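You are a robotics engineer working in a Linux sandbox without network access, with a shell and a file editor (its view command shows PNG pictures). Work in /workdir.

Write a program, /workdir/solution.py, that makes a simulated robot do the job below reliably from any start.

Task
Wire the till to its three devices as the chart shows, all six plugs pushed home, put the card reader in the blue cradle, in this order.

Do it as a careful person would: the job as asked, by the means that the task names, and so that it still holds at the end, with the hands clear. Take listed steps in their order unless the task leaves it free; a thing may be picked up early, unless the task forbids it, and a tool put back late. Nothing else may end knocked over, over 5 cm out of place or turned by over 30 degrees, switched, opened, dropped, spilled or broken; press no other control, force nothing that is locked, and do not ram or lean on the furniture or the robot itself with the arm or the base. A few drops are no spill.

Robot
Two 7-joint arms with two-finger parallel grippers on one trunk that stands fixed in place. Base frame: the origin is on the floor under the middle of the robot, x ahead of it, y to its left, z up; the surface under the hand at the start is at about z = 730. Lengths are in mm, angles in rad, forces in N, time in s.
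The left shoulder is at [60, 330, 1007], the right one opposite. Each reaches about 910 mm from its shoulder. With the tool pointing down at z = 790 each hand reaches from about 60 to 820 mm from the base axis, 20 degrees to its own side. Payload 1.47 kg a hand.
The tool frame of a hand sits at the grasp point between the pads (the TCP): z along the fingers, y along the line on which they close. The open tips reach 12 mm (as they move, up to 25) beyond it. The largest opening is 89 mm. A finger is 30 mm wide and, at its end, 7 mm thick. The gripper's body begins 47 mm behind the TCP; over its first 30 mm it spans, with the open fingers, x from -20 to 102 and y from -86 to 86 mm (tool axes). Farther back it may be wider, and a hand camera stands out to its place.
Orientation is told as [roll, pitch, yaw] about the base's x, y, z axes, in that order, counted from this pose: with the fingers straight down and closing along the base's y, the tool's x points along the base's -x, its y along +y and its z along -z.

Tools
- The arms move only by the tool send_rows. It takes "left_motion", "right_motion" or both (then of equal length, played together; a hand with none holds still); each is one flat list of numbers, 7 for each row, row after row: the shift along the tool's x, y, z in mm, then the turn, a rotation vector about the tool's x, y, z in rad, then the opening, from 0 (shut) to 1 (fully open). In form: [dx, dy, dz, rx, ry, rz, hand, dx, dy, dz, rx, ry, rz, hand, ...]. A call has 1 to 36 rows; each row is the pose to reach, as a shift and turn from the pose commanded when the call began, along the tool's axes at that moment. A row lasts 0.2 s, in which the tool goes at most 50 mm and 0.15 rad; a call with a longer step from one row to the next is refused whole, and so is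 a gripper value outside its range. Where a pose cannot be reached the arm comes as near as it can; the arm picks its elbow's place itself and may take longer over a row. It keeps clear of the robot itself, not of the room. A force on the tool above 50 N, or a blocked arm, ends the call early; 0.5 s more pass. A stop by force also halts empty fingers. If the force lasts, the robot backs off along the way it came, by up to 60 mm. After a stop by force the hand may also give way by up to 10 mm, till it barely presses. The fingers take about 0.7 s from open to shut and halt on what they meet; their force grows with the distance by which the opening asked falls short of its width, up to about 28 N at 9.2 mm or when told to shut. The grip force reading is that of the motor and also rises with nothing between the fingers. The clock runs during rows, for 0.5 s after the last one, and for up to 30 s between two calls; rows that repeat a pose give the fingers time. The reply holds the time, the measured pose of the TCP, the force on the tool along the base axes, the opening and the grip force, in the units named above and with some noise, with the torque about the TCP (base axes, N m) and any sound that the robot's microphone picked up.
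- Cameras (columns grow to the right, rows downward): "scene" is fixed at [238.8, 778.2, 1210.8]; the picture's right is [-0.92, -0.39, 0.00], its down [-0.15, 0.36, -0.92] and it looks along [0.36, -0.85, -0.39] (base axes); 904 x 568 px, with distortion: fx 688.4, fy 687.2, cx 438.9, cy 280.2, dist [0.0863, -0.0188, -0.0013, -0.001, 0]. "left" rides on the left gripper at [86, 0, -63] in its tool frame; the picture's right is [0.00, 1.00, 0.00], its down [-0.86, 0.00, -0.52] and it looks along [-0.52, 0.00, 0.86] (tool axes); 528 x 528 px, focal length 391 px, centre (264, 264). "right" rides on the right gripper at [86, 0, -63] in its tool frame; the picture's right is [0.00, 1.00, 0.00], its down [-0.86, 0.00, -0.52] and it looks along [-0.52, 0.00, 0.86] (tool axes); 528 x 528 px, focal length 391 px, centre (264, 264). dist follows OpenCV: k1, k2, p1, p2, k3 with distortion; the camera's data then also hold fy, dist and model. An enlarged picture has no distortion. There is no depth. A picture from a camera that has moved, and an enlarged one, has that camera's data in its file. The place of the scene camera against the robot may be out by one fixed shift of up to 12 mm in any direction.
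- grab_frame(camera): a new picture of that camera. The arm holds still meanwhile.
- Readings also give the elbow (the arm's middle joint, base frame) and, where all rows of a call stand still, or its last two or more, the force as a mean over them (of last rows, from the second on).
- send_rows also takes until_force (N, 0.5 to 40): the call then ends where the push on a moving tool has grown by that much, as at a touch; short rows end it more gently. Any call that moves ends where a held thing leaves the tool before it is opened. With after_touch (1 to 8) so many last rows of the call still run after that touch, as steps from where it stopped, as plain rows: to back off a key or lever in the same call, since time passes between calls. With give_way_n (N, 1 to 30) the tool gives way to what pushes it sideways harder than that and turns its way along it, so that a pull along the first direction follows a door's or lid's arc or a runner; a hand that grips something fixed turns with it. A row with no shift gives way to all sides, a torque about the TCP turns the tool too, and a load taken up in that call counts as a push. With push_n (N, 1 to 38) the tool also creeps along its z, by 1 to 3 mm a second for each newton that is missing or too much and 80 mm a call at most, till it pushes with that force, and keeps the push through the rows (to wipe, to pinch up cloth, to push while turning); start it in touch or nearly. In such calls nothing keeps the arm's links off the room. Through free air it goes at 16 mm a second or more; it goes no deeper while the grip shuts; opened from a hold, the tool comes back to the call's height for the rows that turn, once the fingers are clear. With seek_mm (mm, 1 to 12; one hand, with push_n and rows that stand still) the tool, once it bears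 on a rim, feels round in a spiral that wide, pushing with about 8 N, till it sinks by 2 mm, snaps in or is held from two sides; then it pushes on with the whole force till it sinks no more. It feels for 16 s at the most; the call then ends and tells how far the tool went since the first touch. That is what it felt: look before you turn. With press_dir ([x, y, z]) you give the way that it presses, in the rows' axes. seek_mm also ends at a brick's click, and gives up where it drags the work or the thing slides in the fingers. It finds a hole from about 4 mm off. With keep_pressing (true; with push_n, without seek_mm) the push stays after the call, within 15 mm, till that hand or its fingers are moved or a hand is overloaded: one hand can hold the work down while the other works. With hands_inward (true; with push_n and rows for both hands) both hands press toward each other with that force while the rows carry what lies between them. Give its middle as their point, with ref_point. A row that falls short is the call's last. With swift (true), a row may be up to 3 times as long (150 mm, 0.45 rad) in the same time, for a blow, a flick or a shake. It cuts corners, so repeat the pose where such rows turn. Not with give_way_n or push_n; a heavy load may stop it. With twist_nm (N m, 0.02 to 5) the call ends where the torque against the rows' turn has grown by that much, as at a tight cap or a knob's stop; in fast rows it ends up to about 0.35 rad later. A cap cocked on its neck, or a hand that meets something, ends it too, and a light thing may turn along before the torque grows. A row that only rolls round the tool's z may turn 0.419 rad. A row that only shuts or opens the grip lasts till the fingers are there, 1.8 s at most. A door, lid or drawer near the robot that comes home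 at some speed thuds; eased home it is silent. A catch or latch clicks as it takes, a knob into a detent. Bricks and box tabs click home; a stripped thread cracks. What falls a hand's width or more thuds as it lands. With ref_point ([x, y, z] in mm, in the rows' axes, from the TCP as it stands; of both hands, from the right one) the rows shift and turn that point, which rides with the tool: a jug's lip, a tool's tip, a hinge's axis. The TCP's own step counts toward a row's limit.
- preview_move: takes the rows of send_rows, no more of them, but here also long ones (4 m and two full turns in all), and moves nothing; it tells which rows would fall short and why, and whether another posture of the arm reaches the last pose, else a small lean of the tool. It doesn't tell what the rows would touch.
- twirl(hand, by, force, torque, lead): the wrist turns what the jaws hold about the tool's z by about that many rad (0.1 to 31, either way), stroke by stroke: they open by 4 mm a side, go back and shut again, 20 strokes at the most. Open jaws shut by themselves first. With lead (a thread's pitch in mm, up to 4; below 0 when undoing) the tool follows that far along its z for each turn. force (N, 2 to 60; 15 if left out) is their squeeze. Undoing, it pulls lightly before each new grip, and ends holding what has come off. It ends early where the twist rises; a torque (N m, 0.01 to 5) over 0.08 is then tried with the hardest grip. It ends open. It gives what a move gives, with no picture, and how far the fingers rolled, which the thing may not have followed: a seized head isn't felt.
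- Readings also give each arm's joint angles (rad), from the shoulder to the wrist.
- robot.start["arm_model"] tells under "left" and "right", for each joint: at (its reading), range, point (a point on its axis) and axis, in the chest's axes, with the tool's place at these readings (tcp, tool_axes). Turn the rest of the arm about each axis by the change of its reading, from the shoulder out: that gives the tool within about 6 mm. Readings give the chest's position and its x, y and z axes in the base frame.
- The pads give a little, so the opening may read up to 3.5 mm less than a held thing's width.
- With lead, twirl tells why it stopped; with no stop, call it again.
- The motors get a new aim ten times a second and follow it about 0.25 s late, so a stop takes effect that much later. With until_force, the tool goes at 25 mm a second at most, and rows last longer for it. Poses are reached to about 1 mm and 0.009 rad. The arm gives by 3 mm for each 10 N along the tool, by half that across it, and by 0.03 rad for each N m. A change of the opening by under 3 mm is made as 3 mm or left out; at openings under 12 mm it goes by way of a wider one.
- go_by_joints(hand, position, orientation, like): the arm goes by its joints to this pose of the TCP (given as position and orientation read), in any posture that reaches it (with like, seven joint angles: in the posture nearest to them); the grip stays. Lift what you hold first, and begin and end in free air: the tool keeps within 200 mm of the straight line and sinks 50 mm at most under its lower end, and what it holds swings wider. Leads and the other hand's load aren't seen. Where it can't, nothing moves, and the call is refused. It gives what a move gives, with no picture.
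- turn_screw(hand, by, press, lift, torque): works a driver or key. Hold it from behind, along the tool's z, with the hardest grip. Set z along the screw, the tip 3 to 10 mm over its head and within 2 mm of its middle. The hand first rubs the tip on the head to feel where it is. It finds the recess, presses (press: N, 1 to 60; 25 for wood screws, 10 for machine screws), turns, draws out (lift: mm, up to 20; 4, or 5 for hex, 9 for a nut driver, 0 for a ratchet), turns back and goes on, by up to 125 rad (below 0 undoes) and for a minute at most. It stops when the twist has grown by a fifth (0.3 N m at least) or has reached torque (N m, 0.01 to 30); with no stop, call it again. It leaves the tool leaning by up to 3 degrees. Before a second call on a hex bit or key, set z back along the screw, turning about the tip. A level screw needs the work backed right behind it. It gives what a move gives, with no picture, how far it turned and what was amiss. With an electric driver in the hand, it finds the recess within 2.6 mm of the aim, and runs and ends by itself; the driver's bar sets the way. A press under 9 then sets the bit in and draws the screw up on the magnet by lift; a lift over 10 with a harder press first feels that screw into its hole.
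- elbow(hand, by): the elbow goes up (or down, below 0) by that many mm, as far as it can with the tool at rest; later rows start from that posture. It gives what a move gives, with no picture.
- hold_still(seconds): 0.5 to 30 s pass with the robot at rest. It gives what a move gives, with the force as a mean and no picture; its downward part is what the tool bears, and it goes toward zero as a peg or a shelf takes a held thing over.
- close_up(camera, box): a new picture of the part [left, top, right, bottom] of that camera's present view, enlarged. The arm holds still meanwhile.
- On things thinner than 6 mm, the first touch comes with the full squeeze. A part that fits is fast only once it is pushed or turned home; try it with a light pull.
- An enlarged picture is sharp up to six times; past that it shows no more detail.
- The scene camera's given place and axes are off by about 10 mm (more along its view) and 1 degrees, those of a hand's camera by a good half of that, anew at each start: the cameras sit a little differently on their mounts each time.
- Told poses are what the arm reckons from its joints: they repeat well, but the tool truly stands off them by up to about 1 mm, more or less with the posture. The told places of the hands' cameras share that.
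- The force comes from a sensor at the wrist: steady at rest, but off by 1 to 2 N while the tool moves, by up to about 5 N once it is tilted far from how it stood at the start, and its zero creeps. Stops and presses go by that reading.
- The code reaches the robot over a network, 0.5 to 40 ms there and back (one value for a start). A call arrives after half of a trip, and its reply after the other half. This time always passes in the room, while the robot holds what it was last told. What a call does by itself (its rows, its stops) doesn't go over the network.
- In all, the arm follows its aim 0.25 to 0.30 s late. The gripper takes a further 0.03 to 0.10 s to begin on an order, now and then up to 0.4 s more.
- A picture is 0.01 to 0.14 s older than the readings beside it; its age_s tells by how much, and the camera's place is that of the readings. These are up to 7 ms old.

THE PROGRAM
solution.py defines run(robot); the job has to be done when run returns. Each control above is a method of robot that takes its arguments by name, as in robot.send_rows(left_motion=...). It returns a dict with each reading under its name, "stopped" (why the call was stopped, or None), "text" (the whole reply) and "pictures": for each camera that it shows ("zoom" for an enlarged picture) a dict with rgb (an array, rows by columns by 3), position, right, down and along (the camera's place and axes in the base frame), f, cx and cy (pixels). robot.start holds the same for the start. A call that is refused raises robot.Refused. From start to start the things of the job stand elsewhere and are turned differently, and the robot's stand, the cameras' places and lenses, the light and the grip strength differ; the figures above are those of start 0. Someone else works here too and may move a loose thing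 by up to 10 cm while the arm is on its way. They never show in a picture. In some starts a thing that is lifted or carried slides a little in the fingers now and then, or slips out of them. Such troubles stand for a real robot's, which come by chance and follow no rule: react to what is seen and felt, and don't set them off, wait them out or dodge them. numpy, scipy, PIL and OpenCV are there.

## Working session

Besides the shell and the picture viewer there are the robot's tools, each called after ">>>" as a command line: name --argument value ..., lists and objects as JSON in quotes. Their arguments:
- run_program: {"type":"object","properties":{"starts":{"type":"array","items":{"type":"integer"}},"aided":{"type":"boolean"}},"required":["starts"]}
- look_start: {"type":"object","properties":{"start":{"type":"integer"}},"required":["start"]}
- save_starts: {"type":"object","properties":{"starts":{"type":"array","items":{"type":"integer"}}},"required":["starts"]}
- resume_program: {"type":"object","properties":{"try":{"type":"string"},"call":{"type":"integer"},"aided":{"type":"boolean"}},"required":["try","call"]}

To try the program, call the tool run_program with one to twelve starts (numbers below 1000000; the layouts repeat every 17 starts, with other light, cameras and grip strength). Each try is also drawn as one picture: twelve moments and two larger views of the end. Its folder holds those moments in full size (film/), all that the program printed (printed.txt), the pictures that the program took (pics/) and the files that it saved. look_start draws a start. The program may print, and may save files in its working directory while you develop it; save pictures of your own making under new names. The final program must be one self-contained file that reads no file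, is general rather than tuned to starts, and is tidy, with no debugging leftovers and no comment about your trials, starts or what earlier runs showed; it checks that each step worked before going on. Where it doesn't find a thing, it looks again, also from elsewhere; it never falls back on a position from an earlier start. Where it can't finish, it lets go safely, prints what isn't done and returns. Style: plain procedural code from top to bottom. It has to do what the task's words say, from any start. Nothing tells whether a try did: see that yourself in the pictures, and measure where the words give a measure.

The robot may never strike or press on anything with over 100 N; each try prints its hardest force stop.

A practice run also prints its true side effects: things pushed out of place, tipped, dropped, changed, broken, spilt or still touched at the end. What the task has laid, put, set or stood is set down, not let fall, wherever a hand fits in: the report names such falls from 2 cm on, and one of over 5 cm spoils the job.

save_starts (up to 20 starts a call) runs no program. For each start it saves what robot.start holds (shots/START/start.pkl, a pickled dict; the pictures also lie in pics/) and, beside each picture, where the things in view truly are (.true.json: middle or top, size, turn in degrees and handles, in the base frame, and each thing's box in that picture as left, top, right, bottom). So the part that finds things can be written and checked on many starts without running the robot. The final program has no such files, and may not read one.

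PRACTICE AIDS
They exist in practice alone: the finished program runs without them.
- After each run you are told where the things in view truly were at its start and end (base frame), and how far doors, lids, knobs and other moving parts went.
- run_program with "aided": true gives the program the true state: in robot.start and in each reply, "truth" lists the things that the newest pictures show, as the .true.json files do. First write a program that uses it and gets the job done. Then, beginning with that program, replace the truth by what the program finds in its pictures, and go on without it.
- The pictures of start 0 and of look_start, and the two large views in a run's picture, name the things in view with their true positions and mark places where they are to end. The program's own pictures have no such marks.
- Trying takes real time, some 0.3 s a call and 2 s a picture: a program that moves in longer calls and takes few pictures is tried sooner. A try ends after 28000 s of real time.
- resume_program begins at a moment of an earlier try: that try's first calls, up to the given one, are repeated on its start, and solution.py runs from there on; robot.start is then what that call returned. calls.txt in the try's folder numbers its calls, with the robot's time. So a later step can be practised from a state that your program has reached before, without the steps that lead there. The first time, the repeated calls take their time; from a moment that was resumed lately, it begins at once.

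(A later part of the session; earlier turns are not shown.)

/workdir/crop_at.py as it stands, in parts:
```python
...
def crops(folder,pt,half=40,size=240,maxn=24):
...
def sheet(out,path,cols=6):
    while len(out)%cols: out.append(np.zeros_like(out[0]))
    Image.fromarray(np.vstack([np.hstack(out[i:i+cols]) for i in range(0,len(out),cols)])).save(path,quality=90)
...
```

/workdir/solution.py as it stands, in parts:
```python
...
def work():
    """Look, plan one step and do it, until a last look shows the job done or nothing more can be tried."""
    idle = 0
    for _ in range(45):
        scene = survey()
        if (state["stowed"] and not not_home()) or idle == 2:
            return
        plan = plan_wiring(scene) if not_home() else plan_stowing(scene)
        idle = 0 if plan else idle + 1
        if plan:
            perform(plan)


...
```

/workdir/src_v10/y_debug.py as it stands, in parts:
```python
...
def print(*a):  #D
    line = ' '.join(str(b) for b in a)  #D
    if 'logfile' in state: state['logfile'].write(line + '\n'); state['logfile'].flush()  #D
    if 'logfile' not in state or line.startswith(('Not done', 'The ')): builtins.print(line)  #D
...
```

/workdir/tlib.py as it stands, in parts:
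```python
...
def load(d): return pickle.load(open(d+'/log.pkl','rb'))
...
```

View /workdir/runs/024_start308/film.png

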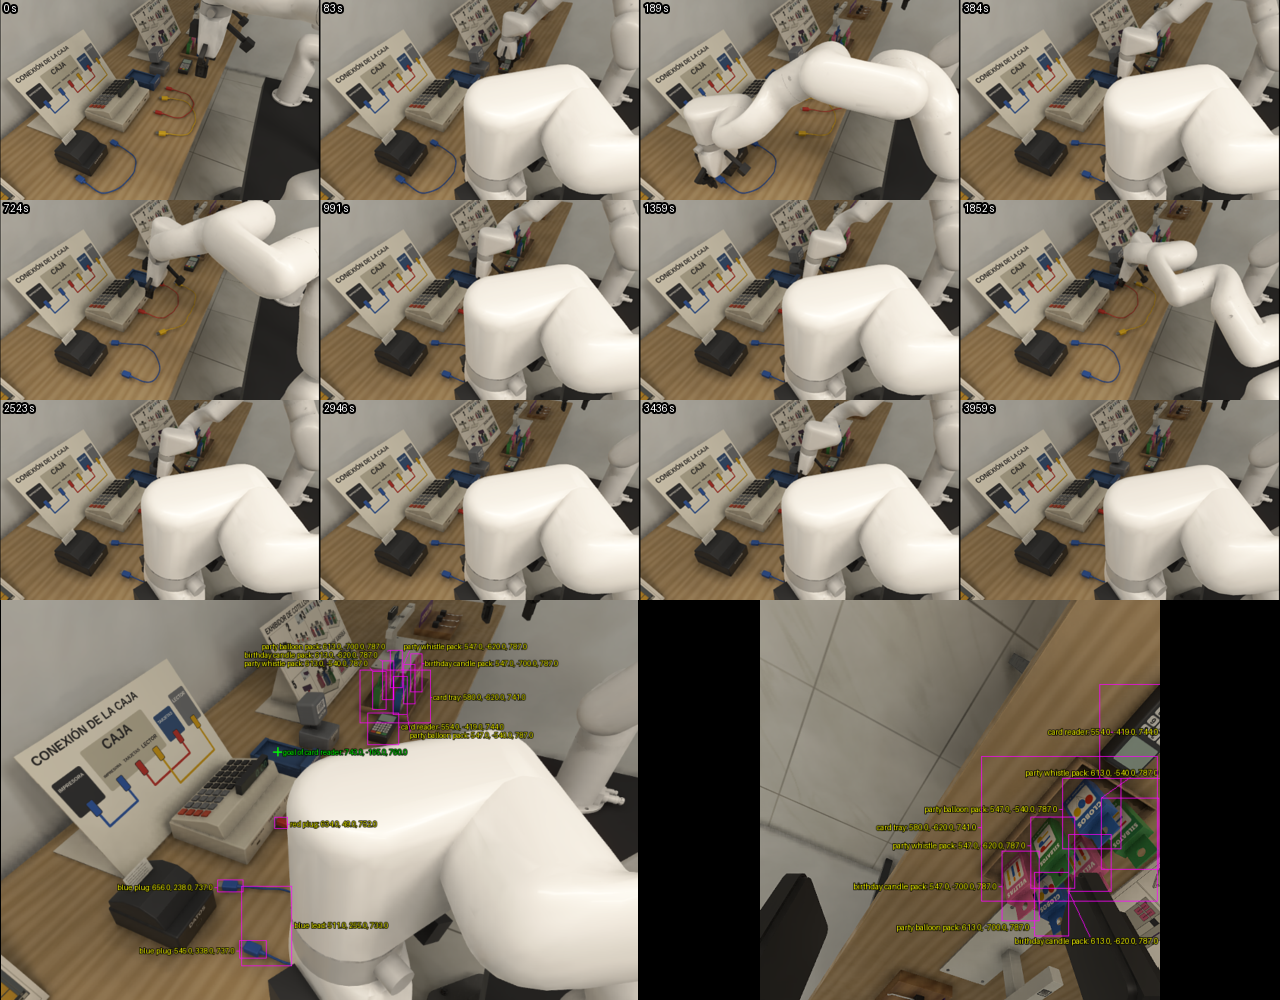

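```bash
cd /workdir; ls runs/024_start308/pics | grep png | head -90 | tr '\n' ' '; python - <<'EOF'
import sys; sys.argv=['x']
from crop_at import *
o=[c for c in crops('runs/024_start308',[640,-165,754],half=45)]
import glob
print(len(o))
# only zooms
js=[j for j in sorted(glob.glob('runs/024_start308/pics/*zoom.png'),key=lambda p:int(p.split('/')[-1].split('_')[0]))][:24]
out=[]
for j in js:
    im=cv2.resize(np.array(Image.open(j).convert('RGB'))[::-1,::-1],(240,240),interpolation=cv2.INTER_AREA).copy()
    cv2.putText(im,j.split('/')[-1][:-4],(3,14),0,0.5,(255,255,255),1); out.append(im)
sheet(out,'m.jpg')
EOF
```

```text
000_left.png 000_right.png 000_scene.png 007_left.png 012_left.png 016_left.png 021_left.png 028_right.png 033_right.png 038_right.png 042_right.png 047_right.png 052_right.png 059_left.png 066_right.png 075_right.png 090_right.png 095_right.png 1007_zoom.png 102_left.png 1036_zoom.png 1041_zoom.png 1046_right.png 1050_right.png 1056_left.png 1060_zoom.png 1066_left.png 107_left.png 1096_zoom.png 1125_zoom.png 1133_zoom.png 1138_right.png 1142_right.png 1148_left.png 1152_zoom.png 1159_right.png 1190_zoom.png 1219_zoom.png 1224_zoom.png 1229_right.png 1233_right.png 1239_left.png 1243_zoom.png 1248_left.png 1279_zoom.png 1308_zoom.png 130_left.png 1315_zoom.png 1320_right.png 1324_right.png 1330_left.png 1335_zoom.png 1342_right.png 1372_zoom.png 137_right.png 1405_zoom.png 1410_zoom.png 1416_right.png 141_right.png 1420_right.png 1426_left.png 1430_zoom.png 1435_left.png 1466_zoom.png 1497_zoom.png 149_left.png 1504_zoom.png 1509_right.png 1513_right.png 1519_left.png 1523_zoom.png 1530_right.png 1559_zoom.png 1589_zoom.png 1594_zoom.png 1599_right.png 1603_right.png 1609_left.png 1613_zoom.png 1618_left.png 1649_zoom.png 167_left.png 1680_zoom.png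 1687_zoom.png 1692_right.png 1696_right.png 1702_left.png 1706_zoom.png 1713_right.png 1743_zoom.png 242
```

View /workdir/m.jpg

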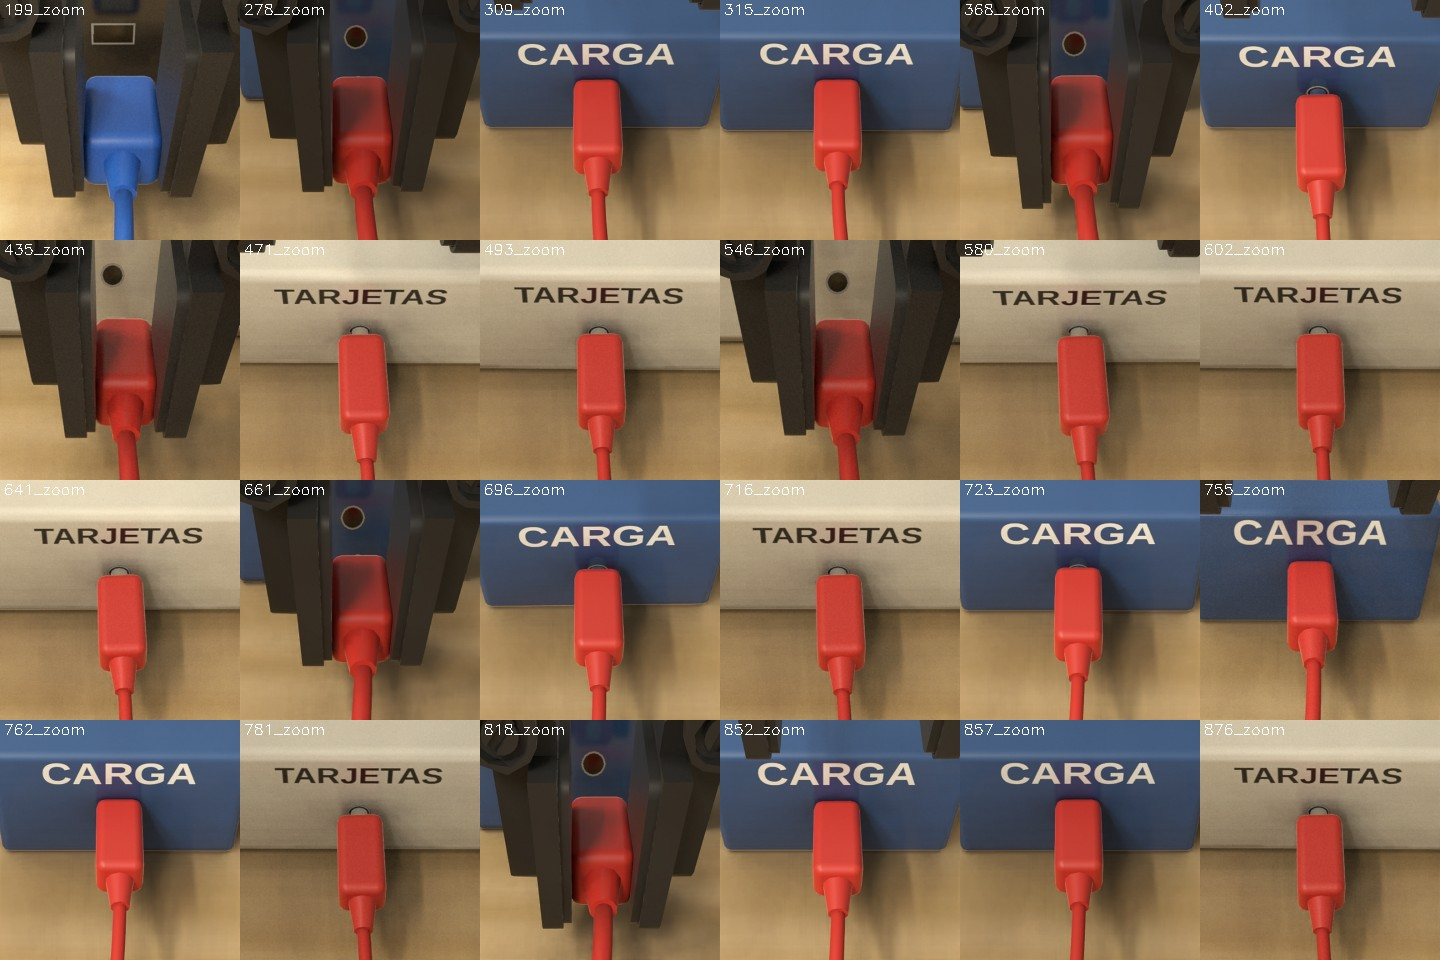

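```bash
cd /workdir && ./build.sh && sed -i 's/for _ in range(45):/for _ in range(6):/' solution.py && cat src/c_camera.py src/d_sockets.py
```

```text
1951 solution.py
# ---------------------------------------------------------------- cameras

def mounted(pose, fix):
    """A camera's told pose with its mounting error (mm, mrad) taken out."""
    return nudged(pose, np.r_[fix[:3], fix[3:6] / 1000])


def as_view(hand, picture):
    left, _, right = np.linalg.svd(np.array([picture["right"], picture["down"], picture["along"]]).T)
    rgb = picture["rgb"].astype(np.float32)
    return {"hand": hand, "rgb": rgb, "grey": rgb.mean(axis=2), "redness": rgb[..., 0] - rgb[..., 1],
            "f": picture["f"], "centre": np.array([picture["cx"], picture["cy"]]) - 0.5,
            "told": (np.array(picture["position"], float), left @ right)}


def look(hand, spot=None, size=None):
    """A picture from a hand at rest; with `spot`, an enlarged one of `size` mm round that point."""
    act("hold_still", seconds=0.5)
    if spot is None:
        return as_view(hand, state["robot"].grab_frame(camera=hand)["pictures"][hand])
    lens = state["lens"][hand]
    pose = mounted(compose(tool_pose(hand), (CAMERA_PLACE, CAMERA_AXES)), state["camera_fix"][hand])
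    limit = min(lens["rgb"].shape[:2])
    half = min(lens["f"] * size / 2 / np.linalg.norm(spot - pose[0]), limit / 2)
    middle = np.clip(pixels(lens, spot, pose), half, limit - half)
    box = np.round(np.r_[middle - half, middle + half]).clip(0, limit).tolist()
    return as_view(hand, state["robot"].close_up(camera=hand, box=box)["pictures"]["zoom"])


def looking_at(target, distance, elevation, yaw):
    """The tool pose whose camera looks down at a point."""
    axes = tool_axes(yaw, np.arctan2(CAMERA_AXES[2, 2], -CAMERA_AXES[0, 2]) - elevation)
    return target - axes @ (distance * CAMERA_AXES[:, 2] + CAMERA_PLACE), axes


def camera_pose(view):
    return mounted(view["told"], state["camera_fix"][view["hand"]])


def pixels(view, points, pose=None):
    place, axes = pose or camera_pose(view)
    local = (points - place) @ axes
    return view["centre"] + view["f"] * local[..., :2] / np.maximum(local[..., 2:], 1.0)


def rays(view, spots):
    flat = (spots - view["centre"]) / view["f"]
    return unit(np.concatenate([flat, np.ones_like(flat[..., :1])], axis=-1) @ camera_pose(view)[1].T)


def along_sight(view, point, height):
    """The shift along the camera's line of sight that takes a point to this height."""
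    sight = point - camera_pose(view)[0]
    return sight * (height - point[2]) / sight[2]


def sample(image, spots):
    spots = spots.astype(np.float32)
    return cv2.remap(image, spots[..., 0], spots[..., 1], cv2.INTER_LINEAR)


def in_picture(view, spots, margin=2):
    return np.all((spots >= margin) & (spots < np.array(view["rgb"].shape[1::-1]) - 1 - margin), axis=-1)


def finger_outline(view, fix):
    """Ends and outward normals of the fingers' edges in the picture."""
    pose = mounted((CAMERA_PLACE, CAMERA_AXES), fix)
    ends = pixels(view, np.concatenate([FINGER_EDGES, FINGER_EDGES * [1, -1, 1]]), pose)
    inner = pixels(view, np.repeat([[3.0, 46.0, 0.0], [3.0, -46.0, 0.0]], len(FINGER_EDGES), axis=0), pose)
    normals = unit(ends[:, 1] - ends[:, 0])[:, ::-1] * [1, -1]
    return ends, normals * np.sign(np.sum(normals * (ends.mean(axis=1) - inner), axis=1))[:, None]


def rough_mounting(view, backdrop):
    """The camera's shift that puts the fingers' outline between dark and bright."""
    def contrast(fix):
        ends, normals = finger_outline(view, fix)
        outside, inside = (sample(backdrop, np.clip(ends + side * normals[:, None], 0, len(backdrop) - 1)) for side in (7, -7))
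        return np.log((outside + 20) / (inside + 20)).sum()

    shifts = itertools.product(np.arange(-16.0, 17, 2), np.arange(-16.0, 17, 2), np.arange(-24.0, 25, 3))
    return max((np.r_[shift, np.zeros(4)] for shift in shifts), key=contrast)


def calibrate_camera(views):
    """Mounting error of a hand camera from where the open fingers stand in its pictures, or None."""
    brightest = np.sort([view["grey"] for view in views], axis=0)[-2:].mean(axis=0)
    brightest = cv2.GaussianBlur(brightest, (0, 0), 0.7)
    fix = rough_mounting(views[0], cv2.GaussianBlur(brightest, (0, 0), 3.0))
    for reach in (16, 10, 6, 5):
        ends, normals = finger_outline(views[0], fix)
        steps = np.arange(-reach, reach, 0.25)
        found = []
        for edge, ((start, end), normal) in enumerate(zip(ends, normals)):
            lines = np.linspace(start, end, int(np.linalg.norm(end - start) / 2) + 2)[:, None] + steps[:, None] * normal
            profiles = sample(brightest, np.clip(lines, 0, len(brightest) - 1))
            slopes = ndimage.gaussian_filter1d(profiles, 2.5, axis=1, order=1)
            peaks = np.argmax(slopes / (ndimage.minimum_filter1d(profiles, 17, axis=1) + 15), axis=1)
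            for line, slope, peak in zip(lines, slopes, peaks):
                if slope[peak] > 0.5 and 10 < peak < len(steps) - 11 and in_picture(views[0], line[peak], 4):
                    weights = np.maximum(slope[peak - 10:peak + 11] - 0.3 * slope[peak], 0)
                    found.append([edge, *(weights @ line[peak - 10:peak + 11] / weights.sum())])
        if len(found) < 30:
            return None
        edges, spots = np.array(found)[:, 0].astype(int), np.array(found)[:, 1:]

        def misfit(trial):
            ends, normals = finger_outline(views[0], trial)
            across = np.sum((spots - ends[edges, 0]) * normals[edges], axis=1) - trial[6]
            return np.r_[across, trial / [4, 4, 8, 8, 8, 8, 0.2] * reach / 25]

        fix = least_squares(misfit, fix, loss="soft_l1", f_scale=reach / 25).x
    return fix[:6] if np.sum(np.abs(misfit(fix)) < 0.5) > 90 and np.abs(fix).max() < 45 else None


# ---------------------------------------------------------------- sockets

def socket_layers(colour, across, up, blur):
    """Shares of hole, rim and face at these offsets from a socket's middle."""
    lead = LEADS[colour]
    distance = box_distance(np.stack([across, up], axis=-1), np.array(lead["hole"]) / 2, lead["corner"])
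    hole, within_rim = special.ndtr(-distance / blur), special.ndtr((SOCKET_RIM - distance) / blur)
    return np.stack([hole, within_rim - hole, 1 - within_rim], axis=-1)


def socket_patch(colour, step, margin):
    half = np.round((np.array(LEADS[colour]["hole"]) / 2 + margin) / step).astype(int)
    return np.meshgrid(np.arange(-half[0], half[0] + 1) * step, np.arange(-half[1], half[1] + 1) * step)


def socket_templates(colour, step, blur, margin):
    """The socket's look on a dark, a grey and a light face."""
    layers = socket_layers(colour, *socket_patch(colour, step, margin), blur)
    return [(layers @ [0, 1, face]).astype(np.float32) for face in (0.1, 0.45, 1.1)]


def likeness(image, template, grain):
    """Normalised correlation round each pixel; contrast below `grain` counts for little."""
    size = template.shape[::-1]
    kernel = template - template.mean()
    spread = cv2.blur(image * image, size) - cv2.blur(image, size) ** 2
    product = cv2.filter2D(image, -1, kernel / np.linalg.norm(kernel))
    return product / np.sqrt(template.size * (np.maximum(spread, 0) + grain ** 2))


def face_grid(x, across, up):
    return np.stack(np.broadcast_arrays(x, across[None, :], up[:, None]), axis=-1)


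def find_till(views):
    """Sweep an upright plane through the room for the till's three sockets; gives the middle one's place."""
    step = 1.25
    across, up = np.arange(-500, 760, step), np.arange(725, 785, step)
    templates = {colour: socket_templates(colour, step, 0.8, 4.0)[-1] for colour in LEADS}
    best_score, best_place = 0.0, None
    for x in np.arange(520, 840, 3.0):
        scores = {colour: np.zeros((len(up), len(across))) for colour in LEADS}
        for view in views:
            seen = np.flatnonzero(in_picture(view, pixels(view, face_grid(x, across, up[[len(up) // 2]])))[0])
            if len(seen) > 40:
                part = slice(seen[0], seen[-1])
                strip = sample(view["grey"], pixels(view, face_grid(x, across[part], up)))
                for colour in LEADS:
                    scores[colour][:, part] += np.maximum(likeness(strip, templates[colour], 5.0), 0) ** 6
        together = np.prod([np.roll(scores[colour], -round(SOCKET_ROW[colour, "till"] / step), axis=1) for colour in LEADS], axis=0)
        row, column = np.unravel_index(together.argmax(), together.shape)
        if together[row, column] > best_score:
            best_score, best_place = together[row, column], np.array([x, across[column], up[row]])
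    print('till', best_place, round(best_score ** (1 / 3), 2))  #D
    return best_place if best_score > 0.5 else None


def socket_misfit(view, colour, middle):
    """What a socket's pattern at this place leaves unexplained in a picture."""
    across, up = socket_patch(colour, 0.2, 2.0)
    spots = pixels(view, middle + across[..., None] * Y + up[..., None] * Z)
    pixel = np.linalg.norm(middle - camera_pose(view)[0]) / view["f"]
    values = ndimage.map_coordinates(view["grey"], spots.reshape(-1, 2).T[::-1], order=1, mode="nearest", output=float)
    layers = socket_layers(colour, across, up, 0.1 + 0.7 * pixel).reshape(-1, 3)
    levels = np.linalg.lstsq(layers, values, rcond=None)[0]
    return (values - layers @ levels) / (np.linalg.norm(values - values.mean()) + 100)


def find_socket(views, colour, guess, depth_spread):
    """A socket's middle, within some mm of the guess, from the pictures that show it; or None."""
    step = 0.2
    offsets = np.arange(-16, 16, step)
    near = np.abs(offsets) < 7
    grid = face_grid(guess[0], guess[1] + offsets, guess[2] + offsets)
    shown, places = [], []
    for view in views:
        blur = 0.2 + 0.7 * np.linalg.norm(guess - camera_pose(view)[0]) / view["f"]
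        face = sample(view["grey"], pixels(view, grid))
        scores = np.max([likeness(face, template, 3.0) for template in socket_templates(colour, step, blur, 2.0)], axis=0)
        scores *= near[:, None] & near & in_picture(view, pixels(view, grid), 10)
        if scores.max() > 0.7:
            shown.append(view)
            places.append(grid[np.unravel_index(scores.argmax(), scores.shape)])
    if not shown:
        return None
    start = np.median(places, axis=0)

    def misfit(shift):
        return np.r_[np.concatenate([socket_misfit(view, colour, start + shift) for view in shown]), 0.03 * shift[0] / depth_spread]

    fit = least_squares(misfit, np.zeros(3), xtol=1e-3, ftol=1e-5, max_nfev=20)
    print('socket', colour, (start + fit.x).round(2), (start + fit.x - guess).round(2), len(shown), round(float(np.sqrt(2 * fit.cost / len(shown))), 2))  #D
    return start + fit.x


def find_devices():
    """Look along the counter with both hands, set their cameras right and find the row of sockets."""
    views = {hand: [] for hand in SIDE}
    for distance, elevation, reach in ((350, 0.68, 680), (300, 0.85, 720)):
        for hand in SIDE:
            for y, yaw in ((330, 0.15), (200, -0.3), (120, 0.2), (30, -0.35)):
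                target = np.array([reach, 80 + SIDE[hand] * y, 780])
                travel(hand, looking_at(target, distance, elevation, SIDE[hand] * yaw))
                views[hand].append(look(hand))
            state["lens"][hand], state["camera_fix"][hand] = views[hand][0], calibrate_camera(views[hand])
            print('fix', hand, np.round(state["camera_fix"][hand], 2))  #D
        if any(fix is None for fix in state["camera_fix"].values()):
            continue
        every = views["left"] + views["right"]
        middle = find_till(every)
        if middle is None:
            continue
        offsets = {colour: SOCKET_ROW[colour, "till"] * Y for colour in LEADS}
        found = {colour: find_socket(every, colour, middle + offsets[colour], 5.0) for colour in LEADS}
        if all(place is not None for place in found.values()):
            middle = np.mean([found[colour] - offsets[colour] for colour in LEADS], axis=0)
            state["origin"] = middle - SOCKET_HEIGHT * Z
            state["table"] = state["origin"][2]
            state["sockets"] = {socket: middle + offset * Y for socket, offset in SOCKET_ROW.items()}
            return True
    return False
```

>>> run_program --starts '[308]' --aided true

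```text
start 308: the program ran to its end; ended at 499 s after 387 calls; force stops 0; side effects: none; picture: runs/025_start308/film.png
truly, at the start (base frame, mm): blue lead middle [573.0, 341.0, 733.0]; blue plug middle [680.0, 419.0, 737.0], turned -97.0 degrees; blue plug middle [658.0, 240.0, 737.0], turned -97.0 degrees; yellow lead middle [449.0, -22.0, 733.0]; yellow plug middle [506.0, 116.0, 737.0], turned -70.0 degrees; yellow plug middle [583.0, -90.0, 737.0], turned -68.0 degrees; red lead middle [483.0, -87.0, 734.0]; red plug middle [569.0, 11.0, 737.0], turned -85.0 degrees; red plug middle [590.0, -167.0, 737.0], turned -85.0 degrees; card reader middle [579.0, -381.0, 744.0], turned -175.0 degrees; blue cradle top [743.0, -165.0, 760.0], turned -90.0 degrees
truly, at the end (base frame, mm): blue lead middle [573.0, 341.0, 733.0]; blue plug middle [680.0, 419.0, 737.0], turned -97.0 degrees; blue plug middle [658.0, 240.0, 737.0], turned -97.0 degrees; yellow lead middle [402.0, -47.0, 733.0]; yellow plug middle [506.0, 114.0, 737.0], turned -59.0 degrees; red lead middle [547.0, -58.0, 740.0]; red plug middle [635.0, 50.0, 752.0], turned -89.0 degrees; red plug middle [639.0, -165.0, 755.0], turned -90.0 degrees; card reader middle [553.0, -418.0, 744.0], turned 180.0 degrees; blue cradle top [743.0, -165.0, 760.0], turned -90.0 degrees; party balloon pack middle [547.0, -540.0, 787.0], turned -88.0 degrees; party whistle pack middle [547.0, -620.0, 787.0], turned -87.0 degrees; birthday candle pack middle [547.0, -700.0, 787.0], turned -94.0 degrees; party whistle pack middle [613.0, -540.0, 787.0], turned -88.0 degrees; birthday candle pack middle [613.0, -620.0, 787.0], turned -87.0 degrees; card tray middle [580.0, -620.0,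 741.0], turned -90.0 degrees
Not done: the blue plug is not home in the printer.
Not done: the blue plug is not home in the till.
Not done: the red plug is not home in the till.
Not done: the red plug is not home in the cradle.
Not done: the yellow plug is not home in the till.
Not done: the yellow plug is not home in the scanner.
Not done: the card reader is not in its cradle.
```

```bash
cd /workdir && grep -v '^   [0-9]* [lr] \(go_b\|send\)' runs/025_start308/log.txt | cut -c1-170 | head -120; grep -h '^fix\|^till' runs/02[0-3]*/log.txt | cut -c1-100 | head -0; grep -h '^socket' -m3 runs/023*/log.txt | head -18
```

```text
fix left [ 3.94  5.48 13.03 -0.18  5.14 -3.13]
fix right [ 5.76 -1.88  2.17 -0.01  2.41  2.26]
till [658.    48.75 748.75] 2.29
socket blue [658.04 124.25 749.18] [0.04 0.5  0.43] 6 0.59
socket red [657.48  48.5  749.52] [-0.52 -0.25  0.77] 6 0.55
socket yellow [656.65 -27.19 750.51] [-1.35 -0.94  1.76] 5 0.36
  reader [ 577.  -385.2  742.4] -1.5 [0.01 0.01] 0.35 [0.01, 0.08, 0.04]
  covering {'y<r': 6.0}
SCENE 3 [('b', 3, 191, 7, -8, 1.88), ('b', 25, 372, 7, -7, 1.62), ('r', -87, -39, 7, 6, 1.93), ('r', -66, -220, 7, 4, 1.94), ('y', -75, -142, 7, 21, 1.95), ('y', -152, 67
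  saved d01_scene real 66
DO shift_reader   right [ 0.   14.19  0.    0.  ] [ 577. -385.  742.] [ 552. -421.  740.] call 50
  reader [ 577.2 -384.2  742.9] -1.49 [0.01 0.  ] 0.52 [0.01, 0.11, 0.02]
  truth card reader [-1.8 -3.2 -1.1] -0.6 [579.0, -381.0, 744.0] 0 0
  reaim [0.2 1.  0. ] 0.002 0.0
  reader [ 577.2 -384.7  742.3] -1.5 [0.   0.01] 0.9 [0.32, 0.13, 0.04]
  reader in hand [ 0.  -0.4 -0.6] [ 0.006 -0.008 -0.005]
RESULT True
  reader [ 551.4 -422.3  742. ] -1.58 [0.02 0.01] 0.37 [0.0, 0.08, 0.04]
  covering {'y<r': 5.0}
SCENE 3 [('b', 3, 191, 7, -8, 1.89), ('b', 25, 372, 7, -6, 1.63), ('r', -87, -39, 7, 6, 1.97), ('r', -66, -220, 7, 4, 1.94), ('y', -75, -142, 7, 21, 1.95), ('y', -152, 67
  saved d02_scene real 133
  series 7.47 B1(-85,372)~ R1 R2(-190,-90) B1 Y2(-145,-240) R2 Y1 Y2 B2 {(2, 1)}
  plan plan_pull ('blue', 'printer') [-70. 372.   7.] left [0.  0.3 0.  0. ] 7.42 0.57
  plan plan_insert ('red', 'till') [-15.   0.  24.] left [-7.    1.2   0.17  0.  ] 7.47 0.01
DO insert_plug red ('red', 'till') left [-7.    1.2   0.17  0.  ] [570.  10. 733.]  call 85
  truth red plug [ 2.3  1.3 -4.2] 0.6 [569.0, 11.0, 737.0] 90 1.0
  reaim [1.3 2.5 0. ] 0.007 0.0
  touch True 729.6
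  width 14.8
  in hand [ 0.63 -0.25  1.01] [-0.001 -0.086  0.009] 0.7
socket red [656.41  50.65 752.11] [-0.98  2.13  2.38] 1 0.17
  cam in tool [ 86.53   0.09 -63.65] [ 1.4 -0.5  0.2]
  truth red plug [ 3.5  0.2 -3.1] 0.6 [601.0, 48.0, 752.0] 90 0
  saved d03_hand real 181
  socket slid [ 3.91 -0.05 -1.66]
  try ('red', 'till') 0 0
  press [-12.1  -0.8  -0.3] [-0.1 -0.1  0.1]  [0.001 0.003 0.   ]
  press [-11.4  -0.3  -0.2] [-0.9 -0.2  0.4]  [0.001 0.003 0.   ]
  press [-11.5  -0.3  -0.2] [-2.6 -0.4  0.8]  [0.001 0.005 0.   ]
  press [-11.4  -0.4  -0.3] [-5.3  0.7  1.6]  [-0.001 -0.001 -0.   ]
  press [-11.3  -0.4  -0.2] [-7.5  1.   3.1]  [-0.001  0.001  0.001]
  press [-11.   -0.4   0.2] [-7.9  0.4  2.4]  [-0.003  0.003 -0.001]
  press [-11.   -0.5   0.3] [-11.5   1.8   4. ]  [-0.001  0.006 -0.   ]
  press [-11.   -0.5   0.5] [-13.1   1.9   4.4]  [ 0.001  0.01  -0.002]
  face error -0.5
  try ('red', 'till') 0 0
  press [-11.7   0.   -0.1] [ 0.1 -0.1  0.1]  [ 0.004  0.001 -0.002]
  press [-11.4  -0.5   1.4] [-2.1 -0.2  2.1]  [ 0.002 -0.001 -0.001]
  press [-10.9  -0.3   1.4] [-3.9  0.   3.3]  [ 0.004  0.001 -0.004]
  press [-10.6  -0.3   1.3] [-4.2  0.   3.4]  [ 0.004  0.003 -0.004]
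  press [-9.8 -0.5  1.4] [-6.2  1.   4.3]  [ 0.006  0.005 -0.   ]
  press [-9.2 -0.4  1.4] [-5.6  0.6  3.1]  [ 0.006  0.006 -0.   ]
  press [-9.  -0.4  1.4] [-6.5  0.9  3.4]  [ 0.006  0.006 -0.   ]
  press [-8.9 -0.4  1.5] [-8.5  1.1  4.1]  [ 0.006  0.008 -0.002]
  press [-8.1 -0.5  1.9] [-7.4  0.   2.2]  [ 0.004  0.01  -0.003]
  press [-7.8 -0.4  1.9] [-9.1  0.3  2.9]  [ 0.006  0.012 -0.002]
  press [-7.7 -0.4  1.8] [-10.4   1.5   3.7]  [ 0.008  0.014 -0.   ]
  press [-7.7 -0.5  1.6] [-11.7   1.3   2.9]  [ 0.008  0.015 -0.002]
  press [-7.6 -0.5  1.6] [-13.1   1.4   3.2]  [ 0.008  0.019 -0.002]
  press [-7.4 -0.4  1.6] [-14.8   1.5   3.9]  [ 0.008  0.02  -0.004]
  press [-7.4 -0.4  1.7] [-15.8   1.2   3.1]  [ 0.008  0.022 -0.006]
  press [-6.9 -0.3  1.8] [-17.2   1.2   3.6]  [ 0.008  0.026 -0.006]
  press [-6.8 -0.3  1.8] [-17.9   2.1   3.1]  [ 0.01   0.028 -0.004]
  press [-6.7 -0.3  1.8] [-19.4   2.1   3.7]  [ 0.01   0.029 -0.006]
  press [-6.5 -0.3  1.9] [-21.    2.3   4.6]  [ 0.01   0.031 -0.006]
  press [-7.  -0.2  1.8] [-22.2   2.1   3.9]  [ 0.01   0.033 -0.006]
  press [-6.8 -0.3  1.9] [-23.7   2.2   4.4]  [ 0.009  0.034 -0.008]
  press [-6.8 -0.3  1.9] [-24.6   1.8   3.5]  [ 0.009  0.038 -0.007]
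  press [-6.7 -0.3  1.9] [-26.3   1.9   4.1]  [ 0.009  0.04  -0.009]
  seated? ('red', 'till') [-10.65  -0.09   0.49] [-0.017 -0.042  0.009] 1.0
RESULT False
  seated? ('red', 'till') [-9.12 -2.76 -0.91] [ 0.038 -0.011  0.041] 0.95
  reader [ 551.5 -422.2  742.4] -1.58 [0.01 0.01] 0.41 [0.01, 0.09, 0.04]
  covering {'y<r': 4.0}
SCENE 3 [('b', 2, 192, 7, -8, 1.9), ('b', 24, 372, 7, -7, 1.62), ('r', -66, -214, 7, -10, 2.0), ('r', -12, 5, 8, 1, 1.79), ('y', -76, -142, 7, 21, 1.95), ('y', -153, 67, 
  saved d04_scene real 285
  series 6.13 B1(-71,372)~ B2 R2(-145,-90) Y2(-190,-210) R2 R1 Y1 B1 Y2 {(2, 1)}
  plan plan_pull ('blue', 'printer') [-71. 372.   7.] left [0.  0.3 0.  0. ] 6.13 0.68
  plan plan_shift ('red', 'cradle') [-145.  -90.    8.] right [-7.    1.2   0.17  0.  ] 6.13 0.01
DO shift_plug red ('red', 'cradle') right [-7.    1.2   0.17  0.  ] [ 592. -166.  733.] [514. -41. 733.] call 164
  truth red plug [ 3.  -3.2 -4.2] -0.5 [591.0, -164.0, 737.0] 90 1.0
  reaim [ 1.7 -1.4  0. ] 0.013 0.0
  touch True 730.2
  width 15.1
RESULT True
  seated? ('red', 'till') [-9.35 -2.85 -0.95] [ 0.037 -0.01   0.041] 0.95
  reader [ 551.7 -422.2  742.4] -1.58 [0.01 0.01] 0.29 [0.01, 0.08, 0.04]
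  covering {}
SCENE 3 [('b', 1, 192, 7, -8, 1.91), ('b', 24, 372, 7, -6, 1.66), ('r', -147, -90, 7, 1, 1.95), ('r', -12, 5, 8, 2, 1.82), ('y', -76, -142, 7, 21, 1.95), ('y', -155, 66, 
  saved d05_scene real 380
  series 3.01 B1(-71,372)~ B2 Y2(-190,-240) B1 R2 R1 Y1 Y2 set()
  plan plan_pull ('blue', 'printer') [-71. 372.   7.] left [0.  0.3 0.  0. ] 3.01 0.66
  plan plan_shift ('yellow', 'scanner') [-190. -240.    8.] left [-7.    1.2   0.17  0.  ] 3.01 0.01
DO shift_plug yellow ('yellow', 'scanner') left [-7.    1.2   0.17  0.  ] [582. -94. 733.] [ 469. -191.  733.] call 198
  truth yellow plug [ 2.3  2.  -4.1] -0.5 [583.0, -90.0, 737.0] 90 0.95
  reaim [1.5 5.3 0. ] 0.005 0.0
  touch True 729.8
  width 19.2
RESULT True
  seated? ('red', 'till') [-8.92 -2.75 -0.9 ] [ 0.035 -0.013  0.036] 0.95
INSPECT ('red', 'till') left
  seated? ('red', 'till') [-10.     0.08  -0.15] [-0.011 -0.078  0.012] 1.0
  reader [ 552.  -422.1  742.1] -1.58 [0.01 0.01] 0.3 [0.0, 0.08, 0.04]
  covering {}
SCENE 3 [('b', 2, 191, 7, -8, 1.89), ('b', 24, 372, 7, -7, 1.62), ('r', -147, -90, 7, 1, 1.95), ('r', -12, 5, 8, 1, 1.86), ('y', -192, -245, 7, -14, 1.94), ('y', -155, 63
  saved d06_scene real 486
  series 1.61 B1(-71,372)~ B2 R2 B1 R1 Y1 Y2 set()
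  plan plan_pull ('blue', 'printer') [-71. 372.   7.] left [0.  0.3 0.  0. ] 1.61 0.66
  plan plan_insert ('red', 'cradle') [ -16. -215.   24.] right [-7.    1.2   0.17  0.  ] 1.61 0.13
DO insert_plug red ('red', 'cradle') right [-7.    1.2   0.17  0.  ] [511. -42. 733.]  call 237
  truth red plug [ 2.8 -1.8 -4.1] -0.5 [511.0, -40.0, 737.0] 90 1.0
  reaim [ 2.3 -0.   0. ] 0.006 0.0
  touch True 730.4
  width 14.8
  in hand [ 0.84 -0.28  1.39] [-0.002 -0.063  0.012] 0.65
socket red [ 657.13 -167.37  751.88] [-0.26 -0.89  2.14] 1 0.28
  cam in tool [ 86.96  -0.34 -63.52] [ 2.6 -0.3 -0.5]
  truth red plug [ 3.3 -2.1 -3.3] 0.7 [601.0, -165.0, 753.0] 90 0
  saved d07_hand real 551
  socket slid [ 3.63 -0.15 -1.5 ]
socket blue [657.4  325.83 750.88] [-0.6  -0.42  0.88] 5 0.37
socket red [657.38 250.71 750.73] [-0.62 -0.54  0.73] 5 0.36
socket yellow [657.51 175.13 750.62] [-0.49 -1.12  0.62] 5 0.34
socket blue [655.94 175.83 753.02] [ 0.94 -0.42 -0.73] 4 0.48
socket red [655.89 100.79 753.89] [ 0.89 -0.46  0.14] 6 0.38
socket yellow [655.81  25.92 753.72] [ 0.81 -0.33 -0.03] 6 0.26
socket blue [705.46 225.07 753.06] [-0.54  0.07  0.56] 5 0.28
socket red [705.79 149.92 752.87] [-0.21 -0.08  0.37] 6 0.29
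socket yellow [705.87  74.74 752.93] [-0.13 -0.26  0.43] 6 0.25
socket blue [705.43 175.27 752.01] [-0.57  0.27 -4.24] 6 0.65
socket red [706.87 100.06 755.9 ] [ 0.87  0.06 -0.35] 5 0.61
socket yellow [706.48  24.87 755.86] [ 0.48 -0.13 -0.39] 5 0.59
socket blue [705.88 174.43 751.92] [-0.12 -0.57 -3.08] 6 0.68
socket red [706.13  99.57 752.26] [ 0.13 -0.43 -2.74] 6 0.66
socket yellow [706.32  24.33 752.01] [ 0.32 -0.67 -2.99] 6 0.64
socket blue [706.11  25.36 753.01] [0.11 0.36 0.51] 6 0.27
socket red [706.16 -49.88 752.85] [0.16 0.12 0.35] 5 0.29
socket yellow [ 706.49 -125.21  752.59] [ 0.49 -0.21  0.09] 5 0.32
```

```bash
cd /workdir && cat > tstat.py <<'EOF'
import glob,re,numpy as np
E=[];T=[]
for f in sorted(glob.glob('runs/01[2-9]_*/log.txt')+glob.glob('runs/02*_*/log.txt')):
    s=open(f).read()
    m=re.findall(r'^socket \w+ \[(.*?)\] \[.*?\] (\d+) ([\d.]+)',s,re.M)[:3]
    if len(m)<3 or not s.startswith('fix') and 'fix left' not in s: continue
    P=np.array([x[0].split() for x in m],float).mean(0)
    e=[(P[0]-655+25)%50-25,(P[1]+25)%50-25,P[2]-754]
    t=[float(x) for x in re.findall(r'touch True ([\d.]+)',s)]; nt=re.findall(r'touch False ([\d.]+)',s)
    E.append(e+[np.mean([float(x[2]) for x in m])]); T+=t
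    if abs(e[2]+0.5)>2.2 or nt or (t and (max(t)>731.2 or min(t)<729)): print(f[5:-8],np.round(e,1),t,nt)
E=np.array(E); print(len(E)); print(np.percentile(E,[0,5,25,50,75,95,100],axis=0).round(2))
print(len(T),np.percentile(T,[0,1,5,50,95,99,100]))
EOF
python tstat.py; sed -n 1,100p src/b_arms.py; cat tlib.py | head -40
```

```text
012_start52 [-1.  -0.9  0.7] [730.8, 731.0, 731.1, 730.7, 731.0, 730.8, 731.4, 730.7, 731.0] []
012_start55 [-0.4  0.5 -1.2] [729.9, 733.3, 732.7, 729.8, 732.4, 732.4, 732.6, 730.0, 729.9, 732.4, 732.5, 732.6, 732.6, 732.4, 732.3, 732.1, 732.3, 733.1, 729.8, 732.2, 729.9, 733.2, 732.1] []
012_start61 [-0.7  0.1  0.5] [731.6, 731.5, 731.6, 730.7, 731.4, 730.5, 731.6, 730.8, 731.6] []
012_start65 [ 0.   0.4 -1.5] [729.7, 731.2, 730.0, 730.1, 730.0, 731.6, 730.5, 730.1] []
016_start100 [-1.7  0.4  1.9] [730.9, 731.2, 730.7, 730.5, 731.0, 730.7, 731.2, 730.9] []
016_start108 [ 2.3  1.2 -2.1] [730.0, 730.1, 731.2, 730.3, 731.4, 730.4, 732.0] []
016_start77 [ 0.1 -0.3 -0.2] [730.8, 729.7, 730.6, 729.9, 730.3, 730.4, 730.7, 737.0, 736.4] []
016_start84 [-0.8 -0.5 -1.6] [730.8, 729.3, 730.6, 729.2, 730.6, 730.8, 728.9, 731.3, 729.1] []
016_start99 [ 0.5 -0.5 -0.9] [731.0, 730.5, 730.4, 731.0, 730.7, 734.0, 730.5, 730.5, 730.4] []
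020_start115 [ 0.3 -0.1  0.3] [730.6, 730.7, 731.0, 730.7, 730.9, 733.6, 730.6, 730.7, 730.6, 730.4] []
020_start117 [ 1.1 -0.1  1.2] [730.5, 731.0, 731.5, 731.2, 730.9, 731.4, 730.5, 730.5] []
020_start87 [ 1.4 -1.2  0.3] [730.2, 730.3, 730.5, 730.5, 733.2, 732.3, 730.2, 730.4] []
020_start90 [ 2.4  0.4 -3.1] [730.2, 730.1, 729.3, 730.2, 729.0, 729.9, 730.2, 730.1] []
020_start91 [-0.8  1.1 -0.1] [731.5, 731.7, 730.4, 730.5, 731.8, 731.5, 730.6] []
020_start94 [ 0.7 -0.  -0.4] [730.5, 730.4, 730.3, 730.7, 730.4, 730.2, 737.4, 730.7, 736.7, 730.2, 730.5] []
021_start101 [-0.5 -1.1  2.1] [729.9, 731.9, 729.6, 731.9, 730.5, 731.6, 730.2, 729.8, 732.2] []
021_start103 [ 0.4 -0.6 -0.2] [730.7, 731.2, 731.1, 730.6, 731.4, 730.7, 731.3] []
021_start123 [ 1.2 -1.1 -0.6] [730.9, 730.9, 730.7, 731.3, 730.7, 730.7, 731.1, 731.1, 730.7] []
021_start132 [ 1.7 -0.6 -0.9] [731.4, 730.7, 731.6, 731.5, 731.4, 730.4, 730.9, 731.5, 731.1] []
023_start210 [ 2.4  0.6 -3.3] [730.1, 730.2, 730.3, 730.0, 730.2, 730.4, 730.3, 730.3] []
023_start216 [ 0.9  0.8 -0.5] [730.4, 730.5, 729.5, 731.2, 731.1, 730.5, 731.5] []
025_start308 [ 2.4 -1.5 -4.3] [729.6, 730.2, 729.8, 730.4] []
67
[[-1.65 -2.03 -4.26  0.15]
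 [-0.99 -1.36 -2.12  0.21]
 [ 0.04 -0.6  -1.44  0.28]
 [ 0.48 -0.1  -0.91  0.39]
 [ 1.11  0.45 -0.18  0.48]
 [ 2.36  1.14  1.05  0.61]
 [ 2.67  1.33  2.09  0.66]]
635 [728.9   729.368 729.8   730.6   731.6   733.266 737.4  ]
# ---------------------------------------------------------------- arms

def act(control, **arguments):
    state["reply"] = getattr(state["robot"], control)(**arguments)
    state["heard"] += "".join(line for line in state["reply"]["text"].splitlines() if line.startswith("heard"))
    trace(control, arguments)  #D
    return state["reply"]


def tool_pose(hand):
    roll, pitch, yaw = state["reply"][hand + "_orientation"]
    return np.array(state["reply"][hand + "_position"], float), turned(yaw, pitch, roll) @ TOOL_DOWN


def grip_width(hand):
    return state["reply"][hand + "_gripper_width"]


def joint_angles(hand):
    return np.array(state["reply"][hand + "_joint angles"], float)


def arm_chain(hand, joints):
    """The tool's pose, and each joint's place and axis, at these joint angles."""
    start = state["robot"].start
    model = start["arm_model"][hand]
    place, axes = np.array(start["chest position"], float), np.array(start["chest axes"], float).T
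    points, directions = [], []
    for point, axis, angle in zip(np.array(model["point"]), np.array(model["axis"]), joints - model["at"]):
        points.append(place + axes @ point)
        directions.append(axes @ axis)
        axes = axes @ cv2.Rodrigues(axis * angle)[0]
        place = points[-1] - axes @ point
    return (place + axes @ model["tcp"], axes @ np.array(model["tool_axes"]).T), np.array(points), np.array(directions)


def solve_arm(hand, pose, wrist):
    """Joint angles for a tool pose with the last joint near `wrist`, and how strained that posture is."""
    model = state["robot"].start["arm_model"][hand]
    low, high = np.array(model["range"]).T
    azimuth = heading(pose[0] - model["point"][0])
    roll = np.pi + SIDE[hand] * (heading(np.cross(pose[1][:, 1], Z)) - azimuth)
    roll += 2 * np.pi * np.round((wrist - roll) / (2 * np.pi))
    joints = np.clip([-SIDE[hand] * azimuth, 0.4, 0.0, 1.8, 0.0, 1.3, roll], low, high)
    for _ in range(40):
        reached, points, directions = arm_chain(hand, joints)
        error = np.r_[pose[0] - reached[0], 300 * cv2.Rodrigues(pose[1] @ reached[1].T)[0].ravel()]
        slope = np.r_[np.cross(directions, reached[0] - points).T, 300 * directions.T]
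        cramp = joints - np.clip(joints, low + 0.4, high - 0.4)
        strain = np.r_[0.5 * joints[2], 3 * cramp]
        easing = np.r_[0.5 * np.eye(7)[[2]], 3 * np.diag(cramp != 0), 0.5 * np.eye(7)]
        step = np.linalg.lstsq(np.r_[slope / 10, easing], np.r_[error / 10, -strain, np.zeros(7)], rcond=None)[0]
        joints = np.clip(joints + step / max(1.0, np.abs(step).max() / 0.4), low, high)
        if np.abs(step).max() < 0.004:
            break
    stretch = 2.5 * max(1.05 - joints[3], 0.0)
    return joints, np.linalg.norm(strain) + stretch if np.linalg.norm(error) < 2 else np.inf


def path_strain(hand, poses, wrist):
    """The posture at the first pose and the worst strain along the poses."""
    first, worst = None, 0.0
    for pose in poses:
        joints, strain = solve_arm(hand, pose, wrist)
        first, worst, wrist = joints if first is None else first, max(worst, strain), joints[6]
        if worst > MOST_STRAIN:
            return first, np.inf
    return first, worst


def row_to(hand, pose):
    shift, axes = compose(inverse(tool_pose(hand)), pose)
    return np.r_[shift, cv2.Rodrigues(axes)[0].ravel()]


def move(hand, pose, opening=None, step=45.0, rest=0, **options):
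    """A straight move of the tool, with the fingers going to `opening`; tells whether it got there."""
    if opening is not None:
        state["opening"][hand] = opening
    whole = row_to(hand, pose)
    count = int(np.clip(np.ceil(max(np.linalg.norm(whole[:3]) / step, np.linalg.norm(whole[3:]) / 0.12)), 1, 36 - rest))
    shares = [(row + 1) / count for row in range(count)] + [1.0] * rest
    rows = [float(value) for share in shares for value in (*(whole * share), state["opening"][hand] / FULL_OPENING)]
    reply = act("send_rows", **{hand + "_motion": rows}, **options)
    place, axes = tool_pose(hand)
    return not reply["stopped"] and np.linalg.norm(place - pose[0]) < 4 and angle_between(axes, pose[1]) < 0.04


def set_fingers(hand, opening):
    state["opening"][hand] = opening
    act("send_rows", **{hand + "_motion": [0.0] * 6 + [opening / FULL_OPENING]})
    return grip_width(hand)


def overhead(pose):
    """The pose raised, and drawn back, to where the hand is over everything on the counter."""
    rise = max(state["table"] + TRAVEL_HEIGHT - pose[0][2], 0.0)
    return shifted(pose, np.array([-0.5 * rise, 0.0, rise]))


import pickle,glob,time,sys
for f in sorted(glob.glob('/workdir/src/[a-y]_*.py')): exec(open(f).read())
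def load(d): return pickle.load(open(d+'/log.pkl','rb'))
def setup(L,pre='far'):
    state['camera_fix']={}
    for l in L: l['v']=as_view(l['hand'],l['pic'])
    for h in SIDE: state['camera_fix'][h]=calibrate_camera([l['v'] for l in L if l['name']==pre+h])
def truth(L,name): return [t for t in L[-1]['r']['truth'] if t['name']==name]
def rect(v,o,a,b,na,nb,s,grid=10,gam=.7):
    A,B=np.meshgrid(np.arange(-na,na,s),np.arange(-nb,nb,s))
    im=sample(v['rgb'],pixels(v,np.array(o,float)+A[...,None]*np.array(a)+B[...,None]*np.array(b))); im=(255*(im/255)**gam).astype('u1')
    if grid:
        for g in np.arange(-(na//grid)*grid,na,grid):
            u=int(round((g+na)/s)); im[::6,u]=(0,255,0); cv2.putText(im,'%g'%g,(u,10),0,.35,(255,0,255))
        for g in np.arange(-(nb//grid)*grid,nb,grid):
            u=int(round((g+nb)/s)); im[u,::6]=(0,255,0); cv2.putText(im,'%g'%g,(0,u),0,.35,(255,0,255))
    return im
def save(ims,n,name='v/a.png'):
    ims=list(ims)
    while len(ims)%n: ims.append(ims[0]*0)
    cv2.imwrite(name,np.vstack([np.hstack(ims[i:i+n]) for i in range(0,len(ims),n)]).astype('u1')[:,:,::-1])
import json
def pic(path):
    d=json.load(open(path[:-4]+'.json')); d['rgb']=cv2.imread(path)[:,:,::-1].copy(); return d
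def runviews(d,hand): return [as_view(hand,pic(f)) for f in sorted(glob.glob(f'/workdir/runs/{d}/pics/*_{hand}.png'))[1:5]]
def restore(d,n,kind):
    D=pickle.load(open(glob.glob(f'/workdir/runs/{d}/d{n:02d}_{kind}.pkl')[0],'rb')); state.clear(); state.update(D['state']); state['reply']=D['reply']
    for v in D['views']: v['rgb']=v['rgb'].astype('f4'); v['grey']=v['rgb'].mean(2); v['redness']=v['rgb'][...,0]-v['rgb'][...,1]
    class R: start=pickle.load(open('/workdir/shots/0/start.pkl','rb'))
    state['robot']=R; state.setdefault('series',[]); state.setdefault('stowed',False)
    return D
def first(s):
    d=sorted(glob.glob(f'/workdir/runs/00[789]_start{s}'))[0].split('/')[-1]
    D=restore(d,1,'scene'); state.update(ajar={},snapped=set(),shifts=[])
    if s==6: state['camera_fix']['right']=np.array([5.5,4.2,14,-1.3,-5.2,-9])
    return D
```

```bash
cd /workdir && ls shots | head -30 | tr '\n' ' '; ls shots/3 shots/3/pics; python - <<'EOF'
import json,glob
d=json.load(open(glob.glob('/workdir/shots/3/pics/*scene.true.json')[0]))
print(type(d)); print(str(d)[:700])
EOF
du -sh runs; df -h . | tail -1
```

```text
0 1 10 11 12 13 14 15 16 2 3 4 5 6 7 8 9 shots/3:
pics
start.pkl

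shots/3/pics:
000_left.json
000_left.png
000_left.true.json
000_right.json
000_right.png
000_right.true.json
000_scene.json
000_scene.png
000_scene.true.json
<class 'dict'>
{'time_s': 0.0, 'things': [{'name': 'blue lead', 'centre': [576.0, 265.0, 733.0], 'corners': [[632.0, 368.0, 737.0], [552.0, 340.0, 732.0], [568.0, 192.0, 732.0], [666.0, 191.0, 737.0]], 'top_z': 738.0, 'box': [205, 265, 319, 348]}, {'name': 'blue plug', 'centre': [654.0, 372.0, 737.0], 'size': [19.0, 15.0, 49.0], 'yaw': -79.0, 'tilt': 90, 'foot_top_z': [730.0, 745.0], 'box': [196, 264, 212, 292]}, {'name': 'blue plug', 'centre': [688.0, 195.0, 737.0], 'size': [19.0, 15.0, 49.0], 'yaw': -79.0, 'tilt': 90, 'foot_top_z': [730.0, 745.0], 'box': [300, 238, 316, 266]}, {'name': 'yellow lead', 'centre': [536.0, -3.0, 733.0], 'corners': [[591.0, 119.0, 737.0], [507.0, 88.0, 732.0], [540.0, -94.0, 7
8.7G	runs
/dev/vda        252G   11G   71G  13% /
```

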